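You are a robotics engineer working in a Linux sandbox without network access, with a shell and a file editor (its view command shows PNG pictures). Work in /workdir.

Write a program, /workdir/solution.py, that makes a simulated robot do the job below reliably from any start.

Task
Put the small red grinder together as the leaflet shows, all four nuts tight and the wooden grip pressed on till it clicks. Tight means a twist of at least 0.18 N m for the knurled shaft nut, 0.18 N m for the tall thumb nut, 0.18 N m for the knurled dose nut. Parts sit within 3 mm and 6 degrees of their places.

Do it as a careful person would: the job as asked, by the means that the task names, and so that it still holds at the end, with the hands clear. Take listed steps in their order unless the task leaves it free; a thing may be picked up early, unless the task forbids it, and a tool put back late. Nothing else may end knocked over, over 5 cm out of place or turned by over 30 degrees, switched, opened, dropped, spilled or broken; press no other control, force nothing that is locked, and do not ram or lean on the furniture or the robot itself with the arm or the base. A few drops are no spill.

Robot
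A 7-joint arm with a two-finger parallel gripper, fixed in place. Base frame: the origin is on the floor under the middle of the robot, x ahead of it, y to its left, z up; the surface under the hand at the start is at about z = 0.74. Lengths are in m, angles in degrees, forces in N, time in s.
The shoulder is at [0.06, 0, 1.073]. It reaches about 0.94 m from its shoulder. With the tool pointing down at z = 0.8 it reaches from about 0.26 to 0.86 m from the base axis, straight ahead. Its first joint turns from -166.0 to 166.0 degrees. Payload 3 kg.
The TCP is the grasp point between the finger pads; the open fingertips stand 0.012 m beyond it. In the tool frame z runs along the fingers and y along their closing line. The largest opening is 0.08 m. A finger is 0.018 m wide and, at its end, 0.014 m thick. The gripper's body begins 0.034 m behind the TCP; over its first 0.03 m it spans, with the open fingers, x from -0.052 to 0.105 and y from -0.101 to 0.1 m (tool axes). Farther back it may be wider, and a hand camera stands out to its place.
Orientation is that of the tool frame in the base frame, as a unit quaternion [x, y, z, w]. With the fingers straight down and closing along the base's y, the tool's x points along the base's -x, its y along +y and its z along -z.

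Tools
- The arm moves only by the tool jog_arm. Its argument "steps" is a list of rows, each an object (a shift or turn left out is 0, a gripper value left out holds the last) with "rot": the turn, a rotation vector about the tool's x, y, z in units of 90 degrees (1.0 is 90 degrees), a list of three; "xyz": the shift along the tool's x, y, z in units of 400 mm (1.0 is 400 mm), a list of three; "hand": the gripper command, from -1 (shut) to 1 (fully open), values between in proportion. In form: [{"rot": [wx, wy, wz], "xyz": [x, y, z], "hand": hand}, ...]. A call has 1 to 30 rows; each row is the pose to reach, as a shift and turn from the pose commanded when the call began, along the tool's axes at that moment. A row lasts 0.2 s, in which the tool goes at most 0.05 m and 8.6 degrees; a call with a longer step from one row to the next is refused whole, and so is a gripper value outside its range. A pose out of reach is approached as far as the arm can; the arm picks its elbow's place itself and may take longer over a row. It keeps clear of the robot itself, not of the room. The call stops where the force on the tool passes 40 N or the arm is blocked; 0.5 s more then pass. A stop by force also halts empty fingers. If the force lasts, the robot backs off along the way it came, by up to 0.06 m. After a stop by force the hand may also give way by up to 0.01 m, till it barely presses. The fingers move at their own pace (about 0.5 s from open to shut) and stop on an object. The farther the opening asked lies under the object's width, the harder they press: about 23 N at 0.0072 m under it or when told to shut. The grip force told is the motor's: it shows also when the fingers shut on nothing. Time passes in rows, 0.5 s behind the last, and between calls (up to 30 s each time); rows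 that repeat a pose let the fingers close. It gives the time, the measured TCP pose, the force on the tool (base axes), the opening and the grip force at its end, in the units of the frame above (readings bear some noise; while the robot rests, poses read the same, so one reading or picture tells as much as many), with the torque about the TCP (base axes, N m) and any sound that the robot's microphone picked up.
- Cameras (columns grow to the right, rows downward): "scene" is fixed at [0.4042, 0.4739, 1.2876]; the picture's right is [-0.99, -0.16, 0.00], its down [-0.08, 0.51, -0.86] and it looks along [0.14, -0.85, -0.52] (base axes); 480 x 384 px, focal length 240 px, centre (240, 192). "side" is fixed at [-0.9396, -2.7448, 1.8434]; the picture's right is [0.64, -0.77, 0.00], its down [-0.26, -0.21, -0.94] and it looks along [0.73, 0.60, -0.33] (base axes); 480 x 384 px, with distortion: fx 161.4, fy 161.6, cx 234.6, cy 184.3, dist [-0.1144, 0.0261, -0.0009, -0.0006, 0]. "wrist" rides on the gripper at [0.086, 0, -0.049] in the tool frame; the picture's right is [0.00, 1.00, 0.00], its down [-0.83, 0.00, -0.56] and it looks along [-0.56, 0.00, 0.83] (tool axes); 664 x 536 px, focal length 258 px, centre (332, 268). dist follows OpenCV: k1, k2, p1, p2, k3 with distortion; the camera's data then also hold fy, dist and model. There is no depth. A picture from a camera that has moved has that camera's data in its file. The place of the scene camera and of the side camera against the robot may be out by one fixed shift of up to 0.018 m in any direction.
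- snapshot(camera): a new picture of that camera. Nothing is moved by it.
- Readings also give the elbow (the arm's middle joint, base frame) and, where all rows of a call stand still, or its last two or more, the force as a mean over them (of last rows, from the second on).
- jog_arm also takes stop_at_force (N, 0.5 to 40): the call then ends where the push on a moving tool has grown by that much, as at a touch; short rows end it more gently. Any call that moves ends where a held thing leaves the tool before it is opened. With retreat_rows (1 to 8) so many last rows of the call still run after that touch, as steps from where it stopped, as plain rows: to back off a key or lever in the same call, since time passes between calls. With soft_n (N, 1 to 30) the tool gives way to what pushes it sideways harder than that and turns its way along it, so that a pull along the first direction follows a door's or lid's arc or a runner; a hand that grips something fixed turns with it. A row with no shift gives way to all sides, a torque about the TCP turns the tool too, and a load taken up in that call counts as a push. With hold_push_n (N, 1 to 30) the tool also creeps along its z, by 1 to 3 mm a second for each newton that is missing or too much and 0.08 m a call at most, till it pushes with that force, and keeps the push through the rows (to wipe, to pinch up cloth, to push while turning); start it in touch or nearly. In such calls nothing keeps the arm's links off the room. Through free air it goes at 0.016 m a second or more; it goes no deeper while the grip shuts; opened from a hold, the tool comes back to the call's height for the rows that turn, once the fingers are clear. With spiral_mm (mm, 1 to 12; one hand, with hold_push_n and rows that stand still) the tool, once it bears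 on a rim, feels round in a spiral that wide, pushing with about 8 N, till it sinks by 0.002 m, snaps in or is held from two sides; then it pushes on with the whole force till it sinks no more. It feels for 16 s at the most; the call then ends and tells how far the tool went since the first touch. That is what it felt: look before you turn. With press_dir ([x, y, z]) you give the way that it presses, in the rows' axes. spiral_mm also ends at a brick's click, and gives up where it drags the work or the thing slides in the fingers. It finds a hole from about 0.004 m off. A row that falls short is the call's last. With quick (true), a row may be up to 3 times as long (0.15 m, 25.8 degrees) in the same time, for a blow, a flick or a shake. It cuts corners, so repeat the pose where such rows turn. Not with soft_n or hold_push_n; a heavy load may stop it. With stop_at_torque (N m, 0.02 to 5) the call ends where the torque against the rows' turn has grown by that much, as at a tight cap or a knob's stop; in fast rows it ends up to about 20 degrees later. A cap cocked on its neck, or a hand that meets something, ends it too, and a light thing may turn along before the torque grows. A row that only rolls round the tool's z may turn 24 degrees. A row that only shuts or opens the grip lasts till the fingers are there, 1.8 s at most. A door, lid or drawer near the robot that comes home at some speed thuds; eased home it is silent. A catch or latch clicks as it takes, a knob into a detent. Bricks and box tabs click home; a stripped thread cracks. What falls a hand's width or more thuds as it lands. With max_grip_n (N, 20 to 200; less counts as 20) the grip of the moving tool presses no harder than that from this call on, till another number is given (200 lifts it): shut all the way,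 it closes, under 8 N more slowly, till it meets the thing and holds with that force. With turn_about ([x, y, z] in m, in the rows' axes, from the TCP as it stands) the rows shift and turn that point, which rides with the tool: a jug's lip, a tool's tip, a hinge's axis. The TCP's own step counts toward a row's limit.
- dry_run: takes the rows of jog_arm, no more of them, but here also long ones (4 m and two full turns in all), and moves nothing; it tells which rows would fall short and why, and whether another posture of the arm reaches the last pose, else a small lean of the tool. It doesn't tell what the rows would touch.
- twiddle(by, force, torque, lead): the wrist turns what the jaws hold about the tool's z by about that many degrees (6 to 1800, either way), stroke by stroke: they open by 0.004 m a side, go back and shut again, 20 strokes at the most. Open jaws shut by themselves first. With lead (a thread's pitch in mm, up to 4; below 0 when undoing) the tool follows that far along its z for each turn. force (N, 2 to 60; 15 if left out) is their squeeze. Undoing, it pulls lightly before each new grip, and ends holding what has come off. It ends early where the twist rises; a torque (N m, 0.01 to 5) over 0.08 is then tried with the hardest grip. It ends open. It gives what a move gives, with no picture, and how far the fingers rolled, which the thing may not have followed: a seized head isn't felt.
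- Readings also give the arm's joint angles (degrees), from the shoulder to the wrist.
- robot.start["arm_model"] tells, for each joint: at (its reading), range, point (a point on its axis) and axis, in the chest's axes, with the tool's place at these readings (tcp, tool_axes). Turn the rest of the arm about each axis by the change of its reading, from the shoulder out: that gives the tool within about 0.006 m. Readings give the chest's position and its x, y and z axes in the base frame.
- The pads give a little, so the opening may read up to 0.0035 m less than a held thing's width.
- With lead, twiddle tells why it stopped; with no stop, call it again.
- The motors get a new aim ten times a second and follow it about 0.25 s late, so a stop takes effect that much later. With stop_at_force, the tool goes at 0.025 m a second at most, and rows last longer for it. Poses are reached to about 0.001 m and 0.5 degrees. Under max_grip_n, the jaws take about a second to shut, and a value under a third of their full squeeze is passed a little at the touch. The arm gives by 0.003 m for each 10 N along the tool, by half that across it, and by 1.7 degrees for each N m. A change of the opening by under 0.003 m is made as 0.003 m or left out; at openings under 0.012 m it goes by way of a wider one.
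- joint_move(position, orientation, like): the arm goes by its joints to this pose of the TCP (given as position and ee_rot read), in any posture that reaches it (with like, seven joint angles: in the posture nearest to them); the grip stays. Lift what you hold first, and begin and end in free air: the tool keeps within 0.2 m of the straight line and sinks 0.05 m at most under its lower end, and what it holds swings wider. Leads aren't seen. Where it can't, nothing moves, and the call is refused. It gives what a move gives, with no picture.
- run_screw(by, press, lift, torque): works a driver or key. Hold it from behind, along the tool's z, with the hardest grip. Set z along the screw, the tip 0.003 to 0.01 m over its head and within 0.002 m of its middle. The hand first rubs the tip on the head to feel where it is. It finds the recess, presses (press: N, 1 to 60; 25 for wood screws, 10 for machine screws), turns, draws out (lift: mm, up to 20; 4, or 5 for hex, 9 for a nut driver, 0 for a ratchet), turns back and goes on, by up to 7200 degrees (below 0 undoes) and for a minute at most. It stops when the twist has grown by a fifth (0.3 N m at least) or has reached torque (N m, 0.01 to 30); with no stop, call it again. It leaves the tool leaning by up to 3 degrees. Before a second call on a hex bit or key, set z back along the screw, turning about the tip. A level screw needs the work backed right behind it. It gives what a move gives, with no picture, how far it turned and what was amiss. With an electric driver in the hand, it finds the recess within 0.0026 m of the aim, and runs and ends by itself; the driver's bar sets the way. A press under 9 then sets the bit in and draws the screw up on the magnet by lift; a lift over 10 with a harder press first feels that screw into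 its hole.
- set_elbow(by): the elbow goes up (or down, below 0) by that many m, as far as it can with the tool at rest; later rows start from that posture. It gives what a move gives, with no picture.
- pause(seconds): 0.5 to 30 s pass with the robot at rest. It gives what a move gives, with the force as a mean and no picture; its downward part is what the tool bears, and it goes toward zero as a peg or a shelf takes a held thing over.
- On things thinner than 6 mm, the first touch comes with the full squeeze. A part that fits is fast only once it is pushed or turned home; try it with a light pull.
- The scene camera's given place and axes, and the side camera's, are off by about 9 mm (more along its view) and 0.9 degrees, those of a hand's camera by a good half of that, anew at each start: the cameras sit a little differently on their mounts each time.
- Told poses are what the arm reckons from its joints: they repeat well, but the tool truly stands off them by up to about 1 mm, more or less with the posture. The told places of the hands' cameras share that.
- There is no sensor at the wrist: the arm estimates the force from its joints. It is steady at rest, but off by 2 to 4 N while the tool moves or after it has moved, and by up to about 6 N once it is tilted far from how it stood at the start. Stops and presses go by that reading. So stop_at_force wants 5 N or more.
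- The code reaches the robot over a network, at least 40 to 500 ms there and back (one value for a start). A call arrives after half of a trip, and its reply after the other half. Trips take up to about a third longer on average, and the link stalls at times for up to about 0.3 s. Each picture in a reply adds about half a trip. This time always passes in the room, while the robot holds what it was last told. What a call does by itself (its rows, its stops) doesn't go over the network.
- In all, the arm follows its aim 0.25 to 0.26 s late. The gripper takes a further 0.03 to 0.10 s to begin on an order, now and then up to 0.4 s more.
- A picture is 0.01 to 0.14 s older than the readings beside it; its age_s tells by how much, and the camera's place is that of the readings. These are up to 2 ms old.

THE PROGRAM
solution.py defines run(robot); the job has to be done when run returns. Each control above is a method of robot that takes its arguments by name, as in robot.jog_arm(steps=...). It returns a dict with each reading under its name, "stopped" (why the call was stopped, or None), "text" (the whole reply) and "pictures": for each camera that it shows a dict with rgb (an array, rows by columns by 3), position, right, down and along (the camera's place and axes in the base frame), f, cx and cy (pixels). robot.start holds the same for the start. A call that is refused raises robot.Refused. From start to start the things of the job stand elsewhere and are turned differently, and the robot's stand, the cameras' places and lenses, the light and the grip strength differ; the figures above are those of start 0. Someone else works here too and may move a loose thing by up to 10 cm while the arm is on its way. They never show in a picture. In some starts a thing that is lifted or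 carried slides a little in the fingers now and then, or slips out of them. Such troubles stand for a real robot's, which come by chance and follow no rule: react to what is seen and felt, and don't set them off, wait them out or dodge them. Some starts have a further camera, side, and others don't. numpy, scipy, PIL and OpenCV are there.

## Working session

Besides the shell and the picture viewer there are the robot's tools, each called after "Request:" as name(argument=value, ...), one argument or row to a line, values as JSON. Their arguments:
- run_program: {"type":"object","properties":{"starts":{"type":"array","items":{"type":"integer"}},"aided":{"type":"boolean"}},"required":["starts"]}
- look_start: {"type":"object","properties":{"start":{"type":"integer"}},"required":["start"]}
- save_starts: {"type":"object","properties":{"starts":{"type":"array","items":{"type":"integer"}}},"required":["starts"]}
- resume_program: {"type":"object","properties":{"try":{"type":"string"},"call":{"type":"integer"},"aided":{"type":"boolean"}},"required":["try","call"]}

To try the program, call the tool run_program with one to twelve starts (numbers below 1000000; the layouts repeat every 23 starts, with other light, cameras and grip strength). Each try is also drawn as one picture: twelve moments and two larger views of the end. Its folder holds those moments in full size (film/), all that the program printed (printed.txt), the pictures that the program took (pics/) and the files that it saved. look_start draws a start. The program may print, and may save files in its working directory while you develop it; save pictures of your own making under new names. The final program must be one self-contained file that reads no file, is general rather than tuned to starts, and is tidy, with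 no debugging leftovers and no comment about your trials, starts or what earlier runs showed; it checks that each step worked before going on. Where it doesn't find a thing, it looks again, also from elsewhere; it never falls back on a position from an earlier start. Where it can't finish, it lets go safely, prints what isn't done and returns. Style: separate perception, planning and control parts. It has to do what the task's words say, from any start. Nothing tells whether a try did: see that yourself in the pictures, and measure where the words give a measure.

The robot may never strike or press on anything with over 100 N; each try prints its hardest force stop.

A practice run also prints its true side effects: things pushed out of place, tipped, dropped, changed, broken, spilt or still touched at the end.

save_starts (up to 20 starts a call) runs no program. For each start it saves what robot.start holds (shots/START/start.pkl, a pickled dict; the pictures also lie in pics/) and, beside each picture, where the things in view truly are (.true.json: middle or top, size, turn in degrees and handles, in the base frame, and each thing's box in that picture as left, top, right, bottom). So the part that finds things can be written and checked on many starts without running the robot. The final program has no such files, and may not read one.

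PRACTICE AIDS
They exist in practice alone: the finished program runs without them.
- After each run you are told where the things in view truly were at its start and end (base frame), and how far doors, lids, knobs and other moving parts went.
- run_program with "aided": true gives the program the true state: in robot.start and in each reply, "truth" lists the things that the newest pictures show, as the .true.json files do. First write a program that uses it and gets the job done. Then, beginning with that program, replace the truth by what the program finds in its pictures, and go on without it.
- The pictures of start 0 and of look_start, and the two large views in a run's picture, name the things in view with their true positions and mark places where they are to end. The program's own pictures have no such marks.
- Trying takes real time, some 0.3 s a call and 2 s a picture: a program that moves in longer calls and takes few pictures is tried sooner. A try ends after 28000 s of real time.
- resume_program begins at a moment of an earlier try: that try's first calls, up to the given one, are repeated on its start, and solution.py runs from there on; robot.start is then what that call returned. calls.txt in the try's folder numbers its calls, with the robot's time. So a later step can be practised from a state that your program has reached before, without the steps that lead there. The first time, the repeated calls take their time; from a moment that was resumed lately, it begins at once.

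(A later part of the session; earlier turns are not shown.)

```bash
cd /workdir && cat src/c_view.py src/d_find.py
```

```text
# ======================================================================================
# Perception
# ======================================================================================

class Mount:
    """Where the wrist camera sits: as told against the tool, and how far the truth is from that."""

    def __init__(self):
        self.samples = []
        self.told = np.eye(4)
        self.error = np.eye(4)

    def note(self, tool, camera):
        self.samples.append(inverse(tool) @ camera)
        stack = np.array(self.samples)
        self.told = frame(np.median(stack[:, :3, 3], axis=0), Rotation.from_matrix(stack[:, :3, :3]).mean().as_matrix())

    @property
    def true(self):
        return self.told @ self.error


class View:
    """One picture of the wrist camera."""

    def __init__(self, picture, tool, opening, mount):
        self.focal = float(picture["f"])
        self.centre = np.array([picture["cx"], picture["cy"]]) - 0.5
        self.lens = np.array([[self.focal, 0, self.centre[0]], [0, self.focal, self.centre[1]], Z])
        self.rgb = np.ascontiguousarray(picture["rgb"], np.uint8)
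        if picture.get("dist") is not None:
            lens = self.lens @ np.diag([1, picture.get("fy", self.focal) / self.focal, 1])
            self.rgb = cv2.undistort(self.rgb, lens, np.array(picture["dist"], float), None, self.lens)
        left, _, right = np.linalg.svd(np.c_[picture["right"], picture["down"], picture["along"]])
        self.told = frame(picture["position"], left @ right)
        self.opening = opening
        self.mount = mount
        self.tints = {}
        self.masks = {}
        mount.note(tool, self.told)

    @property
    def camera(self):
        return self.told @ self.mount.error

    @property
    def tool(self):
        return self.told @ inverse(self.mount.told)

    def tones(self):
        """The picture on a scale on which grain is about even from dark to light."""
        return cv2.GaussianBlur(np.sqrt(self.rgb.astype(np.float32) + 8), (0, 0), 0.6)

    def grain(self):
        return grain_field(self.tones)

    def from_tool(self):
        """The same picture with the tool's frame for the world."""
        view = copy.copy(self)
        view.told, view.masks = self.mount.told, {}
        return view

    def pixels(self, in_camera):
        return self.focal * in_camera[..., :2] / np.maximum(in_camera[..., 2:], 1e-3) + self.centre

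    def project(self, points):
        return self.pixels(apply(inverse(self.camera), points))

    def paint(self, canvas, shape, pose):
        """Fills the shape's silhouette on the canvas."""
        for solid in shape.solids:
            points = apply(inverse(self.camera) @ pose, solid.hull())
            if points[:, 2].max() > 0.01:
                hull = cv2.convexHull(np.clip(self.pixels(points[points[:, 2] > 0.01]), -4000, 4000).astype(np.float32))
                cv2.fillConvexPoly(canvas, np.round(hull * 8).astype(np.int32), 1, shift=3)
        return canvas

    def clear(self):
        """The pixels that the hand does not cover."""
        in_sight = Shape(HAND.solids[0], *finger_blocks(self.opening, self.opening))
        hand = self.paint(np.zeros(self.rgb.shape[:2], np.uint8), in_sight, self.tool)
        reach = 5 if self.mount.error[:3, 3].any() else 51
        clear = 1 - cv2.dilate(hand, np.ones((reach, reach), np.uint8))
        clear[:3], clear[-3:], clear[:, :3], clear[:, -3:] = 0, 0, 0, 0
        return clear

    def shows(self, pixels):
        return sample(self.clear, pixels, cv2.INTER_NEAREST) > 0

    def uncovered(self, screens):
        """The pixels that neither the hand nor the given (shape, pose) pairs cover."""
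        free = self.clear.copy()
        for shape, pose in screens:
            key = shape, pose.tobytes()
            if key not in self.masks:
                self.masks[key] = np.packbits(self.paint(np.zeros_like(free), shape, pose), axis=1)
            free &= ~np.unpackbits(self.masks[key], axis=1, count=free.shape[1])
        return free

    def tint(self, name, body):
        """How well each pixel has the named colour (0 to 255), judged against that of the table's top."""
        if name not in self.tints:
            logs = np.log(cv2.GaussianBlur(self.rgb.astype(np.float32), (0, 0), 0.7) + 8)
            mix = np.float32([[0, 1, 0], [1, -1, 0], [0, -1, 1]])
            cells = np.mgrid[TOP_LOW[0] + 0.1:TOP_HIGH[0]:0.01, TOP_LOW[1]:TOP_HIGH[1]:0.01, 0:1].reshape(3, -1).T
            pixels = self.project(apply(body, cells))
            pixels = pixels[sample(self.uncovered([(BODY.shape, body)]), pixels, cv2.INTER_NEAREST) > 0]
            table = np.median((sample(logs, pixels) if len(pixels) else logs[0]) @ mix.T, axis=0)
            middle, width = np.float32(TINTS[name])
            off = cv2.transform(logs, np.c_[mix, -table - middle] / width[:, None])
            off = cv2.transform(off * off, np.ones((1, 3)))
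            self.tints[name] = (255 / (1 + off * off * off)).astype(np.uint8)
        return self.tints[name]


def sample(image, pixels, interpolation=cv2.INTER_LINEAR):
    """The image at the given pixel places; 0 outside it."""
    pixels = np.clip(pixels, -9999, 9999).astype(np.float32)
    if pixels.size == 0:
        return np.zeros(pixels.shape[:-1] + image.shape[2:], image.dtype)
    grid = pixels if pixels.ndim == 3 else pixels.reshape(1, -1, 2)
    return cv2.remap(image, grid, None, interpolation).reshape(pixels.shape[:-1] + image.shape[2:])


def screened(points, eye, screens):
    """Which points the (shape, pose) pairs hide from the eye."""
    hidden = np.zeros(len(points), bool)
    for shape, pose in screens:
        local = inverse(pose)
        hidden |= shape.hides(apply(local, points), apply(local, eye))
    return hidden


def visible_outline(view, shape, pose, screens=(), spacing=3.0):
    """The shape's visible edge points in the camera's frame, with their pixels and picture normals."""
    placed = inverse(view.camera) @ pose
    distance = np.linalg.norm(apply(placed, shape.middle))
    points, ways = shape.outline(inverse(placed)[:3, 3], spacing * distance / view.focal)
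    in_camera = apply(placed, points)
    pixels = view.pixels(in_camera)
    ways = view.pixels(apply(placed, points + ways * 1e-4)) - pixels
    keep = view.shows(pixels) & (in_camera[:, 2] > 0.02)
    keep[keep] = ~screened(apply(pose, points[keep]), view.camera[:3, 3], screens)
    return in_camera[keep], pixels[keep], unit(np.c_[-ways[:, 1], ways[:, 0]])[keep]


def edge_offsets(view, pixels, normals, reach):
    """How far along the normals the picture's edges lie from the pixels, and how much to trust each."""
    ticks = np.arange(-reach - 1, reach + 1.01, 0.25)
    across = pixels[:, None] + ticks[:, None] * normals[:, None]
    along = np.c_[-normals[:, 1], normals[:, 0]][:, None]
    profile = sum(sample(view.tones, across + side * along, cv2.INTER_CUBIC) for side in (-1, 0, 1)) / 3
    slope = np.linalg.norm(profile[:, 4:] - profile[:, :-4], axis=2)
    ticks = ticks[3:-3]
    before, here, after = slope[:, :-2], slope[:, 1:-1], slope[:, 2:]
    merit = np.where((here >= before) & (here > after), np.minimum(here, 3), 0) * np.exp(-(ticks / reach) ** 2)
    best = np.arange(len(pixels)), merit.argmax(axis=1)
    bend = before[best] - 2 * here[best] + after[best] - 1e-9
    offsets = ticks[best[1]] + 0.25 * np.clip(0.5 * (before[best] - after[best]) / bend, -1, 1)
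    return offsets, np.clip((here[best] - 0.2) / 0.6, 0, 1) * (merit[best] > 0)


def fit(shape, pose, views, spread, reaches=(4, 2.5, 1.5), screens=(), axes=(np.eye(3),) * 2, mount_spread=None):
    """Moves the pose till the shape's edges lie on those of the views.

    spread is the doubt about the three shifts and three turns along the two sets of axes; 0 holds one fast.
    With mount_spread the camera's mount is fitted as well.
    """
    spread = np.r_[spread, np.zeros(6) if mount_spread is None else mount_spread]
    moved = np.zeros(12)
    for reach in reaches:
        slopes, offsets, trust = [], [], []
        for view in views:
            points, pixels, normals = visible_outline(view, shape, pose, screens)
            if not len(points):
                continue
            pull = view.focal / points[:, 2:] * np.c_[normals, -(normals * points[:, :2]).sum(axis=1) / points[:, 2]]
            world_pull = pull @ view.camera[:3, :3].T
            lever = apply(view.camera, points) - pose[:3, 3]
            slopes.append(np.c_[world_pull @ axes[0], np.cross(lever, world_pull) @ axes[1], -pull, -np.cross(points, pull)])
            offset, weight = edge_offsets(view, pixels, normals, reach)
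            offsets.append(offset)
            trust.append(weight)
        if not slopes:
            break
        slopes, offsets, trust = np.vstack(slopes) * spread, np.concatenate(offsets), np.concatenate(trust)
        step = np.zeros(12)
        for width in (0.8, 0.6, 0.45, 0.3, 0.25, 0.25):
            weighted = slopes.T * trust / (1 + ((offsets - slopes @ step) / (width * reach)) ** 2)
            step = np.linalg.solve(weighted @ slopes + np.eye(12), weighted @ offsets - moved)
        moved += step
        step *= spread
        pose = nudged(pose, np.r_[axes[0] @ step[:3], axes[1] @ step[3:6]])
        if mount_spread is not None:
            views[0].mount.error = views[0].mount.error @ frame(step[6:9], turn(step[9:]))
    return pose


def grain_field(tones):
    """Edge directions as doubled-angle vectors whose length saturates with contrast."""
    dx, dy = cv2.Sobel(tones, cv2.CV_32F, 1, 0, scale=0.125), cv2.Sobel(tones, cv2.CV_32F, 0, 1, scale=0.125)
    add = np.ones((1, 3), np.float32)
    xx, yy, xy = cv2.transform(dx * dx, add), cv2.transform(dy * dy, add), cv2.transform(dx * dy, add)
    return np.dstack([xx - yy, 2 * xy]) / (xx + yy + 0.3 ** 2)[..., None]


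def doubled(normals):
    return np.stack([normals[..., 0] ** 2 - normals[..., 1] ** 2, 2 * normals[..., 0] * normals[..., 1]], axis=-1)


class Chart:
    """A level grid of cells, onto which pictures are laid flat."""

    def __init__(self, pose, low, high, cell):
        self.pose = pose @ frame((low[0], low[1], 0))
        self.cell = cell
        self.size = tuple(int((top - bottom) / cell) + 1 for bottom, top in zip(low, high))

    def place(self, column, row):
        return apply(self.pose, np.stack([column, row, 0 * row], axis=-1) * self.cell)

    def window(self, middle, reach):
        """The part of the chart about a point, and the slices of its cells."""
        middle = apply(inverse(self.pose), middle)[:2]
        low = np.clip((middle - reach) // self.cell, 0, np.array(self.size) - 8).astype(int)
        high = np.clip((middle + reach) // self.cell, low + 8, self.size).astype(int)
        return (Chart(self.pose, low * self.cell, (high - 0.5) * self.cell, self.cell),
                (slice(low[1], high[1]), slice(low[0], high[0])))

    def lay(self, view, image, height):
        """The image as it would lie on the plane at that height over the chart."""
        placed = inverse(view.camera) @ shifted(self.pose, height * Z)
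        plane = np.c_[placed[:3, :2] * self.cell, placed[:3, 3]]
        flat = cv2.warpPerspective(image, view.lens @ plane, self.size, flags=cv2.INTER_LINEAR | cv2.WARP_INVERSE_MAP)
        flat[plane[2, 0] * np.arange(self.size[0]) + plane[2, 1] * np.arange(self.size[1])[:, None] < -plane[2, 2]] = 0
        return flat

    def ring_score(self, view, radius, height):
        """For each cell, how much of a circle of that radius and height shows around it."""
        grain = grain_field(self.lay(view, view.tones, height)) * self.lay(view, view.clear, height)[..., None]
        reach = int(radius / self.cell) + 3
        rows, columns = np.mgrid[-reach:reach + 1, -reach:reach + 1]
        band = np.exp(-(np.hypot(rows, columns) - radius / self.cell) ** 2)
        kernel = band / band.sum() * np.exp(2j * np.arctan2(rows, columns))
        return sum(cv2.filter2D(layer, -1, np.float32(weights), borderType=cv2.BORDER_CONSTANT)
                   for layer, weights in zip(cv2.split(grain), (kernel.real, kernel.imag)))

    def peaks(self, score, count, apart):
        """The places of the best scores that lie so far apart and come near the very best."""
        score, least = score.copy(), 0.35 * score.max()
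        for _ in range(count):
            _, best, _, (column, row) = cv2.minMaxLoc(score)
            if best <= least:
                return
            cv2.circle(score, (column, row), int(apart / self.cell), -9, -1)
            yield self.place(column, row)


def support(shape, pose, view, screens=(), spacing=3.0):
    """How well the picture bears out each visible edge point of the shape, from -1 to 1."""
    _, pixels, normals = visible_outline(view, shape, pose, screens, spacing)
    return (sample(view.grain, pixels) * doubled(normals)).sum(axis=1)


def find_body(view):
    """The grinder's pose, if the view shows its round top and the doser beside it."""
    chart = Chart(frame(TABLE * Z), (-0.4, -0.9), (0.9, 0.9), 2 * MM)
    best, found = 0.4, None
    for place in chart.peaks(chart.ring_score(view, 66.8 * MM, 145 * MM), 4, 20 * MM):
        guesses = np.array([frame(place, turn(Z * yaw * DEG)) for yaw in range(0, 360, 3)])
        scores = sweep(BODY.shape, guesses, [view], 6 * MM)
        pose = fit(BODY.shape, guesses[scores.argmax()], [view], np.r_[6 * MM, 6 * MM, 5 * MM, 0, 0, 3 * DEG],
                   (5, 4, 3, 2, 1.5))
        edges = support(BODY.shape, pose, view)
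        if edges.sum() / (len(edges) + 60) > best:
            best, found = edges.sum() / (len(edges) + 60), pose
    return found


def find_easels(body, views):
    """The two easels behind the grinder: the leaflet's faces it, the other is seen from behind."""
    found = []
    for place, yaw in (((-200, 340, 0), 0), ((-420, -120, 0), 180)):
        pose = body @ frame(np.array(place) * MM, turn(Z * yaw * DEG))
        for shift, count, swing in ((9 * MM, 8, 2 * DEG), (3 * MM, 4, 0.5 * DEG)):
            guesses = neighbours(pose, shift, count, np.arange(-6, 7) * swing)
            pose = guesses[sweep(EASEL.shape, guesses, views, shift, [(BODY.shape, body)]).argmax()]
        found.append(Thing(EASEL, pose))
    return found


def neighbours(pose, step, count, yaws):
    """The pose shifted over a level grid and turned about the upright through its origin."""
    ticks = np.arange(-count, count + 1) * step
    poses = np.array([frame(pose[:3, 3], turn(Z * yaw) @ pose[:3, :3]) for yaw in yaws]).repeat(len(ticks) ** 2, axis=0)
    poses[:, :2, 3] += np.tile(list(itertools.product(ticks, ticks)), (len(yaws), 1))
    return poses


def sweep(shape, poses, views, blur, screens=(), eye=10 * Z):
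    """How well the views bear out the shape's outline, as it shows from the eye, at each of many like poses."""
    middle = poses[len(poses) // 2]
    points, ways = shape.outline(apply(inverse(middle), eye), max(shape.span / 8, 2.5 * MM))
    points, ways = np.float32(np.c_[points, np.ones(len(points))].T), np.float32(ways.T)
    scores = np.zeros(len(poses))
    for view in views:
        onto = np.float32(view.lens @ (inverse(view.camera) @ poses)[:, :3])
        u, v, depth = (onto @ points).transpose(1, 0, 2)
        du, dv, deeper = (onto[..., :3] @ ways).transpose(1, 0, 2)
        u, v = u / np.maximum(depth, 1e-3), v / np.maximum(depth, 1e-3)
        du, dv = du - u * deeper, dv - v * deeper
        distance = np.linalg.norm(apply(middle, shape.middle) - view.camera[:3, 3])
        grain = cv2.GaussianBlur(view.grain * view.uncovered(screens)[..., None], (0, 0),
                                 0.5 * blur * view.focal / distance)
        grain = sample(grain, np.dstack([u, v]))
        match = (grain[..., 0] * (dv * dv - du * du) - grain[..., 1] * 2 * du * dv) / (du * du + dv * dv + 1e-9)
        scores += (match * (depth > 0)).mean(axis=1)
    return scores


class Search:
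    """Looks for things on a part of the table in a set of views."""

    def __init__(self, body, views, low=TOP_LOW, high=TOP_HIGH):
        self.body = body
        self.views = views
        self.chart = Chart(body, low, high, 1.6 * MM)

    def promise(self, kind, rest, known):
        """For each cell, how much it looks like the place of such a thing at that rest."""
        masks = [(thing.shape, thing.pose) for thing in known
                 if thing.kind.tint == kind.tint or thing.shape.high[2] > 40 * MM]
        height = apply(rest, kind.shape.middle)[2]
        first, second = np.zeros((2,) + self.chart.size[::-1], np.float32)
        for view in self.views:
            chart, cells = self.chart.window(view.camera[:3, 3] + 0.2 * view.camera[:3, 2], 0.27)
            tint = chart.lay(view, view.tint(kind.tint, self.body) * view.uncovered(masks), height) / np.float32(255)
            score = blurred(tint, 0.45 * kind.shape.span / chart.cell)
            rings = [chart.ring_score(view, radius, z) for radius, z in top_circles(kind, rest) if score.max() > 0.1]
            if rings:
                score *= 0.15 + np.mean(rings, axis=0)
            second[cells] = np.maximum(second[cells], np.minimum(first[cells], score))
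            first[cells] = np.maximum(first[cells], score)
        return first + second

    def best_views(self, shape, pose, screens):
        """The views that show the most of the shape, and from the nearest."""
        points = apply(pose, shape.skin(shape.span / 2))
        merits = []
        for view in self.views:
            seen = view.shows(view.project(points))
            seen[seen] = ~screened(points[seen], view.camera[:3, 3], screens)
            merits.append(seen.mean() ** 3 / np.linalg.norm(view.camera[:3, 3] - points.mean(axis=0)) ** 2)
        return [self.views[index] for index in np.argsort(merits)[::-1][:3] if merits[index] > 0.3 * max(merits) > 0]

    def examine(self, kind, rest, place, known):
        """Fits the thing about a place; gives its score and pose."""
        shape = kind.shape
        screens = [(thing.shape, thing.pose) for thing in known if thing.shape.high[2] > 25 * MM]
        views = self.best_views(shape, frame(place) @ rest, screens)
        if not views:
            return 0.0, None
        lying = abs(rest[2, 2]) < 0.7
        folds = 1 if lying else kind.folds
        step = max(shape.span / 14, 1.5 * MM) * (1.4 if lying else 1)
        yaws = np.arange(0, 360 / folds, 10 if lying else 6) * DEG if folds else [0]
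        beneath = [thing.shape.solids[0].bounds()[1][2] for thing in known if thing.shape.high[2] < 25 * MM
                   and thing.shape.distance(apply(inverse(thing.pose), place + MM * Z)) < 6 * MM]
        guesses = np.vstack([neighbours(frame(place + lift * Z), step, 4, yaws) @ rest
                             for lift in [0] + [share * max(beneath) for share in (0.5, 1) if beneath]])
        pose = guesses[sweep(shape, guesses, views, step).argmax()]
        pose = settle(kind, pose, views, screens, step, (3, 2.5, 2, 1.5))
        if any(overlap(shape, pose, thing) > 0.4 for thing in known):
            return 0.0, None
        return likeness(kind, pose, views, self.body, screens), pose

    def find(self, kind, known, tilts):
        """The score and pose of the best match of that kind apart from the known things."""
        best = 0.0, None
        for tilt in tilts:
            rest = kind.resting(tilt)
            for place in self.chart.peaks(self.promise(kind, rest, known), 4, 0.7 * kind.shape.span):
                match = self.examine(kind, rest, place, known)
                best = max(best, match, key=lambda entry: entry[0])
                if match[0] > 0.7:
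                    break
        return best


def settle(kind, pose, views, screens, doubt, reaches):
    """Fits a thing that rests on the table; one that rolls may lie at any slope."""
    lying = abs(pose[2, 2]) < 0.7
    spread = np.r_[doubt, doubt, (3 if kind.rolls else 0.7) * MM, (6 if lying else 0.7) * DEG,
                   (0 if lying else 0.7) * DEG, (5 if lying or kind.folds else 0) * DEG]
    return fit(kind.shape, pose, views, spread, reaches, screens, [turn(Z * (heading(pose[:3, 2]) + np.pi / 2))] * 2)


def facing(pose, views, screens):
    """The housing's pose, turned by half a turn if the red arrow on its shoulder shows that it faces the other way."""
    votes = 0.0
    for view, side in itertools.product(views, (1, -1)):
        points = apply(pose, side * 31 * MM * level(np.radians([0, 22, -22])).T + 34.3 * MM * Z)
        pixels = view.project(points)
        if view.shows(pixels).all() and not screened(points, view.camera[:3, 3], [(HOUSING.shape, pose), *screens]).any():
            redness = np.log(sample(view.rgb, pixels) + 8.0) @ [1, -1, 0]
            votes += side * (redness[0] - redness[1:].max() - 0.19)
    return pose @ frame(rotation=turn(Z * np.pi * (votes < -0.1)))


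def blurred(image, width):
    shrink = max(1, int(width / 4))
    small = cv2.resize(image, None, fx=1 / shrink, fy=1 / shrink, interpolation=cv2.INTER_AREA)
    return cv2.resize(cv2.GaussianBlur(small, (0, 0), width / shrink, borderType=cv2.BORDER_CONSTANT), image.shape[::-1])


def top_circles(kind, rest):
    """The radii and heights of the level circles that show from above at that rest."""
    if abs(rest[2, 2]) < 0.9:
        return []
    end = int(rest[2, 2] > 0)
    circles = [(radii[end], solid.z[end]) for solid in kind.shape.solids
               if isinstance(solid, Round) and not solid.at.any() and "bt"[end] in solid.rims
               for radii in (solid.radius, solid.bore) if radii[end] > 0]
    return [(radius, apply(rest, z * Z)[2]) for radius, z in circles]


def overlap(shape, pose, thing):
    """The share of the shape's surface that lies within the thing or on its surface."""
    if np.linalg.norm(apply(pose, shape.middle) - thing.middle) > shape.span + thing.shape.span:
        return 0.0
    return np.mean(thing.shape.distance(apply(inverse(thing.pose) @ pose, shape.skin(shape.span / 5))) < 0.7 * MM)


def likeness(kind, pose, views, body, screens=()):
    """How well edges, colour and texture in the views bear out such a thing at that pose; about 1 at best."""
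    edges, inside, outside, texture = [], [], [], []
    for view in views:
        edges.append(support(kind.shape, pose, view, screens))
        tint = view.tint(kind.tint, body) / np.float32(255)
        silhouette = view.paint(np.zeros_like(view.clear), kind.shape, pose)
        free = view.uncovered(screens) > 0
        inside.append(tint[(silhouette > 0) & free])
        outside.append(tint[(cv2.dilate(silhouette, np.ones((7, 7))) > silhouette) & free])
        lines = np.zeros_like(silhouette)
        lines[tuple(np.round(visible_outline(view, kind.shape, pose, (), 1.0)[1]).astype(int).T[::-1])] = 1
        texture.append(np.linalg.norm(view.grain[(silhouette > cv2.dilate(lines, np.ones((3, 3)))) & free], axis=1))
    edge, inside, outside, texture = (np.concatenate(values).sum() / (len(np.concatenate(values)) + 5)
                                      for values in (edges, inside, outside, texture))
    score = edge * (1 + 0.5 * (inside - outside)) * min(1.0, inside / 0.45)
    return score * np.interp(texture, *kind.texture)
```

```bash
cd /workdir && cat src/d_know.py src/e_chain.py
```

```text
class Group:
    """Things that are fitted to the pictures as one, given in the frame of the first."""

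    def __init__(self, things):
        self.members = [(thing.shape, inverse(things[0].pose) @ thing.pose) for thing in things]
        self.middle = apply(inverse(things[0].pose), things[-1].middle)

    def outline(self, eye, step):
        found = []
        for member in self.members:
            shape, pose = member
            points, ways = shape.outline(apply(inverse(pose), eye), step)
            points = apply(pose, points)
            seen = ~screened(points, eye, [other for other in self.members if other is not member])
            found.append((points[seen], ways[seen] @ pose[:3, :3].T))
        return tuple(map(np.vstack, zip(*found)))


def mean_support(shape, pose, views, screens=()):
    edges = np.concatenate([support(shape, pose, view, screens) for view in views])
    return edges.sum() / (len(edges) + 10)


class Imprint:
    """The edges that one picture shows of a thing, which are followed more surely than those of its drawing."""

    def __init__(self, kind, pose, view):
        shape, back = kind.shape, inverse(pose) @ view.camera
        self.middle, self.span = shape.middle, shape.span
        found = [(*visible_outline(view, shape, pose, spacing=2), 2.5, 0.4)]
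        if kind is not GLASS:
            skin = shape.skin(max(shape.span / 24, 0.7 * MM))
            points = apply(inverse(back), skin[~shape.hides(skin, back[:3, 3])])
            pixels = view.pixels(points)
            grain = sample(view.grain, pixels)
            marks = np.flatnonzero(view.shows(pixels) & (np.linalg.norm(grain, axis=1) > 0.7))
            marks = marks[::1 + len(marks) // 400]
            normals = level(np.arctan2(grain[marks, 1], grain[marks, 0]) / 2)[:2].T
            found.append((points[marks], pixels[marks], normals, 1.0, 0.75))
        edges = []
        for points, pixels, normals, reach, least in found:
            shifts = edge_offsets(view, pixels, normals, reach)[0][:, None] * normals
            shown = (sample(view.grain, pixels + shifts) * doubled(normals)).sum(axis=1) > least
            points[:, :2] += shifts * points[:, 2:] / view.focal
            edges.append((apply(back, points[shown]), (normals[shown, ::-1] * [1, -1]) @ back[:3, :2].T))
        self.edges = tuple(map(np.vstack, zip(*edges)))

    def outline(self, eye, step):
        return self.edges


class Load(Thing):
    """A thing in the fingers, with its pose in the tool's frame. It is first seen just as it has been gripped."""

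    def __init__(self, kind, pose, view):
        super().__init__(kind, pose)
        self.opening = view.opening
        self.spins = bool(kind.folds) and self.opening > 8 * MM
        views = [view.from_tool()]
        ray = unit((self.middle - views[0].camera[:3, 3]) * [1, 0, 1])
        spread = np.r_[0.15 * MM, 0.4 * MM, MM, 0.2 * DEG, 0.2 * DEG, 2 * DEG * self.spins]
        self.move(fit(self.shape, self.spun(self.shape, views), views, spread, (4, 3, 2.5, 2),
                      axes=(np.array([ray, Y, np.cross(ray, Y)]).T, pose[:3, :3])))
        self.imprint = Imprint(kind, self.pose, views[0])

    def spun(self, shape, views):
        """Its pose, turned about its own axis as far as the views show."""
        spins = np.arange(-18, 19, 1.5) * DEG if self.spins else np.zeros(1)
        poses = np.array([self.pose @ frame(rotation=turn(Z * spin)) for spin in spins])
        return poses[np.argmax(sweep(shape, poses, views, 0.8 * MM, eye=views[0].camera[:3, 3]) - np.abs(spins) / 10)]

    def track(self, view):
        """Follows it if it has slid along the pads or turned between them; gives how well it shows."""
        views, pad = [view.from_tool()], frame(PAD_MIDDLE * Z)
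        slides = np.array(list(itertools.product(np.arange(-6, 7, 1.5) * MM, np.arange(-10, 11) * MM, np.arange(-30, 31, 3) * DEG)))
        slid = np.array([pad @ frame((x, 0, z), turn(Y * swing)) for x, z, swing in slides]) @ inverse(pad) @ self.pose
        scores = sweep(self.imprint, slid, views, 0.8 * MM) - np.abs(slides) @ [10, 3, 0.2]
        spread = np.r_[MM, 0.3 * MM, 1.5 * MM, 0.5 * DEG, 1.5 * DEG, (2 if self.spins else 0.5) * DEG]
        best = mean_support(self.imprint, self.pose, views) + 0.08, self.pose
        for guess in (self.pose, self.spun(self.imprint, views), slid[scores.argmax()]):
            pose = fit(self.imprint, guess, views, spread, (2.5, 2, 1.5, 1.5), axes=(np.eye(3), np.c_[X, Y, guess[:3, 2]]))
            sideways = abs((apply(pose, self.shape.middle) - self.middle)[0])
            best = max(best, (mean_support(self.imprint, pose, views) - 20 * sideways, pose), key=lambda entry: entry[0])
        self.move(best[1])
        return best[0]


class Bench:
    """What is known of the things on the table."""

    def __init__(self, body):
        self.body = Thing(BODY, body)
        self.things = [self.body]
        self.surveyed = False
        self.fitted = {}
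        self.missing = list(INVENTORY)
        self.decoys = []

    def loose(self, kind):
        return [thing for thing in self.things if thing.loose and thing.kind is kind]

    def screens(self, thing=None):
        return [(other.shape, other.pose) for other in self.things if other is not thing and other.high[2] > TABLE + 25 * MM]

    def calibrate(self, views):
        """Finds how the camera sits on the hand, and with that the grinder's pose, from views all round it."""
        pose, mount = frame(np.r_[self.body.pose[:2, 3], TABLE], self.body.pose[:3, :3]), views[0].mount
        guesses = np.vstack([neighbours(shifted(pose, lift * Z), 4 * MM, 8, np.radians([-3, 0, 3]))
                             for lift in np.arange(-20, 21, 4) * MM])
        seen = np.array([guesses[sweep(BODY.shape, guesses, [view], 4 * MM, eye=view.camera[:3, 3]).argmax()] for view in views])
        slopes = np.array([np.c_[X, Y, -view.camera[:3, :3]] for view in views])
        offsets, trust = seen[:, :3, 3] - pose[:3, 3], np.ones(len(views))
        for _ in range(8):
            weighted = np.vstack(slopes * trust[:, None, None]).T
            shifts = np.linalg.solve(weighted @ np.vstack(slopes) + 0.02 * np.eye(5), weighted @ offsets.ravel())
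            trust = 1 / (1 + np.sum((slopes @ shifts - offsets) ** 2, axis=1) / (5 * MM) ** 2)
        pose = shifted(pose, np.r_[shifts[:2], 0])
        mount.error = mount.error @ frame(shifts[2:])
        for reaches in ((8, 6, 4, 3, 2), (4, 3, 2, 1.5, 1.2)):
            pose = fit(BODY.shape, pose, views, np.r_[5 * MM, 5 * MM, 0, 0, 0, 2 * DEG], reaches,
                       mount_spread=np.r_[[4 * MM] * 3, [0.5 * DEG] * 3])
        self.body.move(pose)
        return mean_support(BODY.shape, self.body.pose, views)

    def search(self, views, least, about=None):
        """Looks for the missing things, all over the table or about a point."""
        low, high = TOP_LOW, TOP_HIGH
        if about is not None:
            middle = apply(inverse(self.body.pose), about)[:2]
            low, high = np.clip([middle - 0.2, middle + 0.2], TOP_LOW, TOP_HIGH)
        search = Search(self.body.pose, views, low, high)
        for kind in sorted(self.missing, key=INVENTORY.index):
            known = self.things + [decoy for decoy in self.decoys if decoy.kind is kind and least < 0.5]
            score, pose = search.find(kind, known, (0, 85, 180)[:1 + kind.rolls + (kind.rolls > kind.reversible)])
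            if score >= least:
                self.missing.remove(kind)
                self.things.append(Thing(kind, pose, loose=bool(kind.holds)))

    def lose(self, thing):
        self.things.remove(thing)
        self.missing.append(thing.kind)
        self.decoys.append(thing)

    def confirm(self, thing, views):
        """Measures a loose thing anew; tells whether it is there, or None if the views do not show its place."""
        screens, points = self.screens(thing), thing.points()
        views = [view for view in views if np.mean(view.shows(view.project(points))
                                                   & ~screened(points, view.camera[:3, 3], screens)) > 0.6]
        if not views:
            return None
        if thing.low[2] > TABLE + 14 * MM and BODY.shape.distance(apply(inverse(self.body.pose), thing.middle)) < 0.12:
            there = self.inspect(thing, views, 0)
        else:
            pose = settle(thing.kind, thing.pose, views, screens, 2 * MM, (5, 4, 3, 2, 1.5))
            there = bool(likeness(thing.kind, pose, views, self.body.pose, screens) >= 0.3
                         or mean_support(thing.shape, pose, views, screens) > 0.55)
            thing.move(pose if there else thing.pose)
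        if there and thing.kind is HOUSING:
            thing.move(facing(thing.pose, views, screens))
        return there

    def review(self, views, about):
        """Checks the loose things near a point and follows those that have moved; tells whether none has."""
        near = [thing for thing in self.things if thing.loose and np.linalg.norm(thing.middle - about) < 0.16 + thing.shape.span]
        gone = [thing for thing in near if self.confirm(thing, views) is False]
        for thing in gone:
            self.lose(thing)
        if gone:
            self.search(views, 0.5, about)
        return not gone

    def sighted_body(self, views, screens):
        """The grinder's pose as these views show it, which takes up the arm's small errors in this posture."""
        return fit(Group([self.body, *self.fitted.values()]), self.body.pose, views, np.r_[[MM] * 3, [0.15 * DEG] * 3],
                   (4, 3, 2, 1.5), screens)

    def inspect(self, part, views, rise):
        """Measures a part that should be on the grinder, or up to so far above; tells whether it shows there."""
        kind = part.kind
        seen = self.sighted_body(views, [(part.shape, part.pose)]) @ inverse(self.body.pose)
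        screens = [(thing.shape, seen @ thing.pose) for thing in (self.body, *self.fitted.values())
                   if thing.kind is not GLASS and thing is not part]
        spread = np.r_[1.5 * MM, 1.5 * MM, 1.5 * MM, 2 * DEG, 2 * DEG, 4 * DEG * bool(kind.folds)]
        found = []
        for lift in np.arange(0, rise + 5 * MM, 5 * MM):
            pose = fit(part.shape, shifted(seen @ part.pose, lift * Z), views, spread, (6, 5, 4, 3, 2, 1.5), screens)
            found.append((mean_support(part.shape, pose, views, screens), pose))
            if found[-1][0] > 0.5:
                break
        score, pose = max(found, key=lambda entry: entry[0])
        part.move(inverse(seen) @ pose)
        return bool(score > 0.33)


# ======================================================================================
# Planning
# ======================================================================================

class Chain:
    """The arm's kinematics, for many postures at once."""

    def __init__(self, start):
        model = start["arm_model"]
        chest = frame(start["chest position"], np.array(start["chest axes"], float).T)
        self.rest = np.radians(model["at"])
        self.low, self.high = np.radians(model["range"]).T
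        self.middle = (self.low + self.high) / 2
        self.points = apply(chest, model["point"])
        self.axes = unit(np.array(model["axis"]) @ chest[:3, :3].T)
        self.tool = chest @ frame(model["tcp"], Rotation.from_matrix(np.array(model["tool_axes"]).T).as_matrix())
        self.shoulder = self.points[1]
        self.cross = np.array([np.cross(np.eye(3), axis) for axis in self.axes])

    def forward(self, joints):
        """The tool's poses, and the joints' points and axes."""
        rotation, shift = np.tile(np.eye(3), (len(joints), 1, 1)), np.zeros((len(joints), 3))
        points, axes = [], []
        for angle, point, axis, cross in zip((joints - self.rest).T, self.points, self.axes, self.cross):
            points.append(rotation @ point + shift)
            axes.append(rotation @ axis)
            angle = angle[:, None, None]
            rotation = rotation @ (np.eye(3) + np.sin(angle) * cross + (1 - np.cos(angle)) * (cross @ cross))
            shift = points[-1] - rotation @ point
        poses = np.tile(np.eye(4), (len(joints), 1, 1))
        poses[:, :3, :3], poses[:, :3, 3] = rotation, shift
        return poses @ self.tool, np.stack(points, axis=1), np.stack(axes, axis=1)

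    def seeds(self, poses):
        """Elbow-up postures that face the poses and have about their roll."""
        wrists = poses[:, :3, 3] - 0.2 * poses[:, :3, 2] - self.shoulder
        joints = np.tile(np.radians([0.0, 25, 0, 100, 0, 70, 0]), (len(poses), 1))
        joints[:, 0] = np.arctan2(wrists[:, 1], wrists[:, 0])
        relative = self.forward(joints)[0][:, :3, :3].transpose(0, 2, 1) @ poses[:, :3, :3]
        roll = np.arctan2(relative[:, 1, 0] - relative[:, 0, 1], relative[:, 0, 0] + relative[:, 1, 1])
        joints[:, 6] = self.middle[6] + wrap(roll - self.middle[6])
        return joints

    def solve(self, poses, seeds=None):
        """Postures for the poses, and the slack (radians) that each leaves to a limit; below 0 if none."""
        joints = self.seeds(poses) if seeds is None else np.array(np.broadcast_to(seeds, (len(poses), 7)))
        low, high = self.low.copy(), self.high.copy()
        low[3], high[3] = 28 * DEG, 184 * DEG  # where the elbow cannot fold so far, the arm swings it aside
        liked = joints.copy()
        for count in range(30):
            reached, points, axes = self.forward(joints)
            miss = np.c_[poses[:, :3, 3] - reached[:, :3, 3], 0.3 * Rotation.from_matrix(
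                poses[:, :3, :3] @ reached[:, :3, :3].transpose(0, 2, 1)).as_rotvec()]
            slope = np.concatenate([np.cross(axes, reached[:, None, :3, 3] - points), 0.3 * axes], axis=2)
            drift = (liked - joints) * np.array([0, 0, 0.3, 0, 0.1, 0, 0]) * (count < 20)
            square = slope.transpose(0, 2, 1) @ slope + np.eye(6) * (2e-3 if count < 10 else 2e-5)
            wanted = miss - np.einsum("nji,nj->ni", slope, drift)
            step = drift + (slope @ np.linalg.solve(square, wanted[..., None]))[..., 0]
            step /= np.maximum(1, np.abs(step).max(axis=1, keepdims=True) / 0.4)
            joints = np.clip(joints + step, low, high)
        slack = np.minimum(joints - low, high - joints).min(axis=1)
        return joints, np.where(np.linalg.norm(miss, axis=1) < 0.3 * MM, slack, -1.0)

    def ease(self, joints, slack):
        """The slack, less what an elbow that is folded tight takes from it."""
        return np.where(slack >= 0, np.minimum(slack, 163 * DEG - joints[:, 3]), -np.inf)

    def strain(self, joints, slack):
        """The cost of postures that are near a limit, or have the wrist stretched straight."""
        cost = (1.5 * np.maximum(0, 1 - self.ease(joints, slack) / (25 * DEG)) ** 2
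                + 6 * np.maximum(0, joints[:, 3] / (6 * DEG) - 28) ** 2 + 0.9 * np.maximum(0, 1 - joints[:, 5] / (8 * DEG)) ** 2
                + 0.3 * joints[:, 4] ** 4 + 0.04 * (joints[:, 6] - self.middle[6]) ** 2)
        return np.where(slack > 1 * DEG, cost, np.inf)

    def links(self, joints):
        """The middles of balls, 50 mm in radius, that hold the forearm and the wrist."""
        _, points, axes = self.forward(joints)
        elbow, wrist, flange = points[:, 3], points[:, 5], points[:, 6] - 0.1 * axes[:, 6]
        forearm = [wrist - back * MM * axes[:, 4] + side * MM * axes[:, 5] for back, side in
                   ((0, -12), (0, 35), (0, 85), (55, 60), (110, 55), (160, 25), (200, 0), (250, 0), (300, 0))]
        return np.stack(forearm + [elbow, flange, (flange + wrist) / 2], axis=1)
```

```bash
cd /workdir && sed -n 1,300p src/f_plan.py
```

```text
def surface(shape, step):
    points = shape.skin(step)
    return np.float32(points[shape.distance(points) > -0.1 * step])


@functools.lru_cache(maxsize=None)
def finger_points(opening):
    return surface(Shape(*finger_blocks(opening, opening)), 4 * MM)


def placed(poses, points):
    """The points as each of the poses places them; x, y and z come first."""
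    poses = np.float32(poses).transpose(1, 0, 2)[:3]
    return poses[..., :3] @ np.float32(points.T) + poses[..., 3:]


HAND_POINTS = surface(HAND, 11 * MM)
HAND_CORNERS = np.vstack([solid.hull() for solid in HAND.solids])
# Margins in mm, from the least that will do, and the cost of having none wider.
FINGER_MARGINS = ((1, 3.0), (2, 1.5), (3.5, 0.5), (6, 0.0))
HAND_MARGINS = ((3.5, 3.0), (7, 1.0), (13, 0.0))
PLAYS = ((6.5, 0.0), (4.5, 0.5), (2.8, 1.5))


class Relief:
    """The tops and undersides of things over a square of level cells."""

    def __init__(self, things, middle, reach, cell):
        self.low = np.float32(middle[:2]) - reach
        self.cell = cell
        self.size = int(2 * reach / cell)
        layers = np.full((2, self.size ** 2), -9, np.float32)
        for thing in things:
            if (np.abs(thing.low + thing.high - 2 * middle) < thing.high - thing.low + 2 * reach)[:2].all():
                points = placed(thing.pose[None], thing.shape.skin(1.3 * cell))[:, 0]
                for layer, sign in zip(layers, (1, -1)):
                    np.maximum.at(layer, self.cells(points), sign * points[2])
        layers = layers.reshape(2, self.size, self.size)
        layers[:, [0, -1]] = layers[:, :, [0, -1]] = -9
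        self.layers = [cv2.morphologyEx(layer, cv2.MORPH_CLOSE, np.ones((3, 3))) for layer in layers]
        self.grown = {}

    def cells(self, points):
        row, column = (np.clip((points[axis] - self.low[axis]) / self.cell, 0, self.size - 1).astype(np.int32)
                       for axis in (0, 1))
        return row * self.size + column

    def layer(self, index, margin):
        """The tops (0) or the negated undersides (1), grown by a margin in mm."""
        if (index, margin) not in self.grown:
            grow = cv2.dilate if margin > 0 else cv2.erode
            disc = cv2.getStructuringElement(cv2.MORPH_ELLIPSE, (2 * round(abs(margin) * MM / self.cell) + 1,) * 2)
            layer = grow(self.layers[index], disc) + np.float32(margin * MM)
            layer[[0, -1]] = layer[:, [0, -1]] = -9
            self.grown[index, margin] = layer.ravel()
        return self.grown[index, margin]

    def crowding(self, points, margins, way=()):
        """The cost, for each set of points, of leaving by the corners of a way and then straight up."""
        costs = np.zeros(points.shape[1])
        stops = [np.zeros(3)] + [start + share * (end - start) for start, end in zip([np.zeros(3), *way], way)
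                                 for share in (0.1, 0.25, 0.5, 0.75, 1)]
        for stop in stops:
            moved = points + np.float32(np.atleast_2d(stop)).T[..., None]
            cells, here = self.cells(moved), np.full(len(costs), np.inf)
            for margin, cost in margins:
                clear = moved[2] > self.layer(0, margin)[cells]
                if stop is not stops[-1]:
                    clear |= -moved[2] > self.layer(1, margin)[cells]
                here[clear.all(axis=1)] = cost
            costs = np.maximum(costs, here)
        return costs

    def clears(self, points, margin, way=()):
        return self.crowding(points, [(margin, 0.0)], way) == 0

    def covers(self, points):
        """Whether something hangs or lies over any of the points."""
        undersides = -self.layer(1, -1.5)[self.cells(points)]
        return ((undersides > points[2] + 4 * MM) & (undersides < 8)).any()


class Room:
    """What the arm has to keep clear of: things, and a level floor."""

    def __init__(self, things, floor=TABLE):
        self.things = list(things)
        self.floor = floor
        self.reliefs = {}

    def without(self, thing):
        return Room([other for other in self.things if other is not thing], self.floor)

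    def whole(self):
        return Relief(self.things, np.zeros(3), 1.2, 4 * MM)

    def astray(self):
        return Relief([thing for thing in self.things if thing.loose], np.zeros(3), 1.2, 8 * MM)

    def headroom(self, points):
        """How far each set of points may sink and stay well above things, wherever a loose one may have been put."""
        tops = np.maximum(self.whole.layer(0, 20)[self.whole.cells(points)],
                          self.astray.layer(0, 120)[self.astray.cells(points)] - 105 * MM)
        return (points[2] - np.maximum(tops, self.floor + 35 * MM)).min(axis=1)

    def about(self, point):
        key = tuple(np.round(point[:2] / 0.05))
        if key not in self.reliefs:
            self.reliefs[key] = Relief(self.things, np.r_[key, 0] * 0.05, 0.26, MM)
        return self.reliefs[key]

    def heights(self, points):
        return points[2].min(axis=-1) - self.floor

    def crowding(self, balls):
        """The cost, for each set of the arm's balls, of being so near to things."""
        gaps = balls[..., 2].min(axis=1) - self.floor
        for thing in self.things:
            near = ((balls > thing.low - 80 * MM) & (balls < thing.high + 80 * MM)).all(axis=2)
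            if near.any():
                np.minimum.at(gaps, np.nonzero(near)[0], thing.shape.distance(apply(inverse(thing.pose), balls[near])))
        return np.where(gaps > 51 * MM, 6 * np.maximum(0, (82 * MM - gaps) / (27 * MM)) ** 2, np.inf)


class Grasps:
    """Poses of the tool in a thing's frame. A row holds one grasp and those that the thing's symmetry makes of it."""

    def __init__(self, kind, grasps):
        poses, self.widths, self.costs = map(np.array, zip(*grasps))
        count = kind.folds or 36
        turns = np.array([frame(rotation=turn(Z * 2 * np.pi * index / count)) for index in range(count)])
        self.poses = turns @ poses[:, None]


@functools.lru_cache(maxsize=None)
def all_grasps(kind):
    """Every pinch across the thing's axis, with the tool leaning any way about the fingers' closing line."""
    leans = np.r_[0:45:5, 45:141 if kind.rolls else 61:7.5] * DEG
    grasps = []
    for hold, lean in itertools.product(kind.holds, np.r_[leans, -leans[1:]]):
        rotation = turn(Y * lean) @ np.diag([-1.0, 1, -1])
        lowest = hold.floor + 1.8 * MM + 8.6 * MM * np.cos(lean) + 9 * MM * abs(np.sin(lean))
        yaws = np.arange(0, 360 / kind.folds, 360 / hold.turns) * DEG if kind.folds else [0.0]
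        for (rank, height), place, back in itertools.product(
                enumerate(np.unique(np.maximum(hold.heights, lowest))), hold.places, hold.backs if lean else [0]):
            pose = frame(np.r_[place, height] + back * np.sign(lean) * X - PAD_MIDDLE * rotation[:, 2], rotation)
            line = apply(inverse(pose), np.r_[place, 0] + np.linspace(*hold.span, 100)[:, None] * Z)
            contact = np.mean(np.abs(line[:, ::2] - [0, PAD_MIDDLE]).max(axis=1) < 8.5 * MM) * np.ptp(hold.span)
            cost = hold.cost + 0.4 * rank + back / (6 * MM) + 2 * max(0.0, 1 - contact / (9 * MM))
            for yaw in yaws if contact > 4 * MM else ():
                turned = frame(rotation=turn(Z * yaw)) @ pose
                if kind.shape.distance(apply(turned, finger_points(hold.width + 2 * MM))).min() > 0.2 * MM:
                    grasps.append((turned, hold.width, cost))
    return Grasps(kind, grasps)


@functools.lru_cache(maxsize=None)
def slanting_grasps(kind):
    """Pinches of a lying thing by its ends or corners: good enough to shift it, but not to fit it."""
    skin, grasps = kind.shape.skin(MM), []
    skin = skin[np.abs(skin[:, 0]) < 3 * MM]
    for slant, height, lean, back in itertools.product(
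            np.arange(-70, 71, 10) * DEG, np.linspace(0.2, 0.8, 5) * kind.shape.high[2],
            np.arange(-40, 41, 10) * DEG, np.array([0, 3.5]) * MM):
        flat = turn(X * slant) @ np.array([-Y, Z, -X]).T
        strip = (skin - height * Z) @ flat
        strip = strip[np.abs(strip[:, 0]) < 9 * MM]
        ends = np.array([strip[side * strip[:, 1] > (side * strip[:, 1]).max() - 0.4 * MM].mean(axis=0) for side in (-1, 1)])
        width, skew = round(np.ptp(strip[:, 1]) / (2 * MM)) * 2 * MM, np.abs(ends[:, 0]).max()
        if skew < 5.5 * MM:
            pose = frame(height * Z + flat @ [0, ends[:, 1].mean(), -back], flat @ turn(Y * lean)) @ frame(-PAD_MIDDLE * Z)
            if kind.shape.distance(apply(pose, finger_points(width + 4 * MM))).min() > 0.2 * MM:
                grasps.append((pose, width, (skew + back) / (3 * MM)))
    return Grasps(kind, grasps)


class Access(NamedTuple):
    """How the hand gets at a thing: its way out when open, and its way out when it holds the thing."""
    cost: float
    thing: Thing
    grasp: np.ndarray
    joints: np.ndarray
    width: float
    opening: float
    open_way: tuple
    held_way: tuple


class Site:
    """The ways to get at a thing at one pose among others, worked out as they are asked for.

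    For a place where the thing is to be put, held_way says how it gets there; it goes ahead of the hand.
    """

    def __init__(self, chain, others, thing, grasps, held_way=None, cost=0.0):
        self.chain = chain
        self.others = others
        self.thing = thing
        self.grasps = grasps
        self.held_way = held_way
        self.tools = thing.pose @ grasps.poses
        lean = np.arccos(np.clip(-self.tools[..., 2, 2], -1, 1))
        lowest = self.tools[..., 2, 3] + (self.tools[..., 2, :3] @ HAND_CORNERS.T).min(axis=-1) - others.floor
        self.costs = np.where(lean < 75 * DEG, cost + (lean / (30 * DEG)) ** 2, np.inf)
        self.costs += np.where(lowest > 3.5 * MM, np.maximum(0, 1 - lowest / (10 * MM)), np.inf)
        if held_way:
            self.costs[(self.tools[..., :3, 3] - thing.middle) @ held_way[-1] < 0] = np.inf
        self.accesses = {}

    def own(self):
        return Relief([self.thing], self.thing.middle, self.thing.shape.span + 20 * MM, MM)

    def lifts(self):
        """The ways by which the thing itself can leave its place, and their costs."""
        if self.held_way is not None:
            return [(self.held_way, 0.0)]
        points = placed(self.thing.pose[None], self.thing.shape.skin(2 * MM))
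        near, rise = self.others.about(self.thing.middle), 4 * MM * Z
        ways = [(rise, rise + 45 * MM * level(angle)) for angle in np.arange(0, 360, 30) * DEG]
        return [((), 0.0)] * (not near.covers(points)) + [(way, 1.5) for way in ways if near.clears(points, -1.5, way)[0]]

    def best(self, rows):
        """For each row of grasps, the cheapest access or None."""
        fresh = [row for row in rows if row not in self.accesses]
        self.accesses.update(dict.fromkeys(fresh))
        for width in np.unique(self.grasps.widths[fresh]):
            wanted = np.isin(np.arange(len(self.costs)), fresh) & (self.grasps.widths == width)
            chosen = np.argwhere(np.isfinite(self.costs) & wanted[:, None])
            for (row, _), access in zip(chosen, self.assess(tuple(chosen.T), width) if len(chosen) else ()):
                if access.cost < (self.accesses[row].cost if self.accesses[row] else np.inf):
                    self.accesses[row] = access
        return [self.accesses[row] for row in rows]

    def assess(self, chosen, width):
        tools, near = self.tools[chosen], self.others.about(self.thing.middle)
        hand, shut = placed(tools, HAND_POINTS), placed(tools, finger_points(width))
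        costs, openings, backed = np.full(len(tools), np.inf), np.zeros(len(tools)), np.zeros(len(tools), bool)
        back = -60 * MM * tools[:, :3, 2]
        for slanting in (False, True):
            rest = np.flatnonzero((costs > 2) & (tools[:, 2, 2] > -0.98) if slanting else costs > 0)
            way = (back[rest],) if slanting else ()
            extra = slanting + near.crowding(hand[:, rest], HAND_MARGINS, way)
            extra[~self.own.clears(hand[:, rest], HAND_MARGINS[0][0], way)] = np.inf
            for play, cost in PLAYS:
                opening = max(width + 2 * play * MM, 13 * MM)
                live = extra + cost < costs[rest]
                index, live_way = rest[live], tuple(corner[live] for corner in way)
                fingers = placed(tools[index], finger_points(opening))
                total = extra[live] + cost + near.crowding(fingers, FINGER_MARGINS, live_way)
                better = (total < costs[index]) & self.own.clears(fingers, 1, live_way) & (self.others.heights(fingers) > MM)
                costs[index[better]], openings[index[better]], backed[index[better]] = total[better], opening, slanting
        lift = np.full(len(tools), -1)
        for number, (way, cost) in enumerate(self.lifts):
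            rest = np.flatnonzero(np.isfinite(costs) & (lift < 0))
            extra = 0.5 * near.crowding(shut[:, rest], FINGER_MARGINS, way) + cost
            good = np.isfinite(extra) & near.clears(hand[:, rest], HAND_MARGINS[0][0], way)
            costs[rest[good]] += extra[good]
            lift[rest[good]] = number
        costs[lift < 0] = np.inf
        joints, live = np.zeros((len(tools), 7)), lift >= 0
        if live.any():
            joints[live], slack = self.chain.solve(tools[live])
            costs[live] += (self.costs[chosen][live] + self.chain.strain(joints[live], slack)
                            + self.others.crowding(self.chain.links(joints[live])))
            for corner in (self.held_way or ())[-2:]:
                costs[live] += self.chain.strain(*self.chain.solve(frame(corner) @ tools[live], joints[live])) / 2
        return [Access(costs[index], self.thing, grasp, joints[index], width, openings[index],
                       (back[index],) if backed[index] else (), self.lifts[lift[index]][0] if live[index] else ())
                for index, grasp in enumerate(self.grasps.poses[chosen])]


class Transfer(NamedTuple):
    cost: float
    pick: Access
    place: Access


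def pair(picks, places, limit=np.inf):
    """The cheapest way to take a thing from one of the picks to one of the places without letting go."""
    costs, best = picks[0].grasps.costs, None
    for pick, place in itertools.product(picks, places) if picks[0].lifts else ():
        bounds = costs + pick.costs.min(axis=1) + place.costs.min(axis=1)
        order = np.argsort(bounds)
        for rows in np.array_split(order, 1 + pick.costs.size // 150):
            rows = rows[bounds[rows] < limit]
            if not len(rows):
                break
            rows = [row for row, first in zip(rows, pick.best(rows))
                    if first and costs[row] + first.cost + place.costs[row].min() < limit]
            for row, first, last in zip(rows, pick.best(rows), place.best(rows)):
                if last and costs[row] + first.cost + last.cost < limit:
                    best = Transfer(costs[row] + first.cost + last.cost, first, last)
                    limit = best.cost
    return best
```

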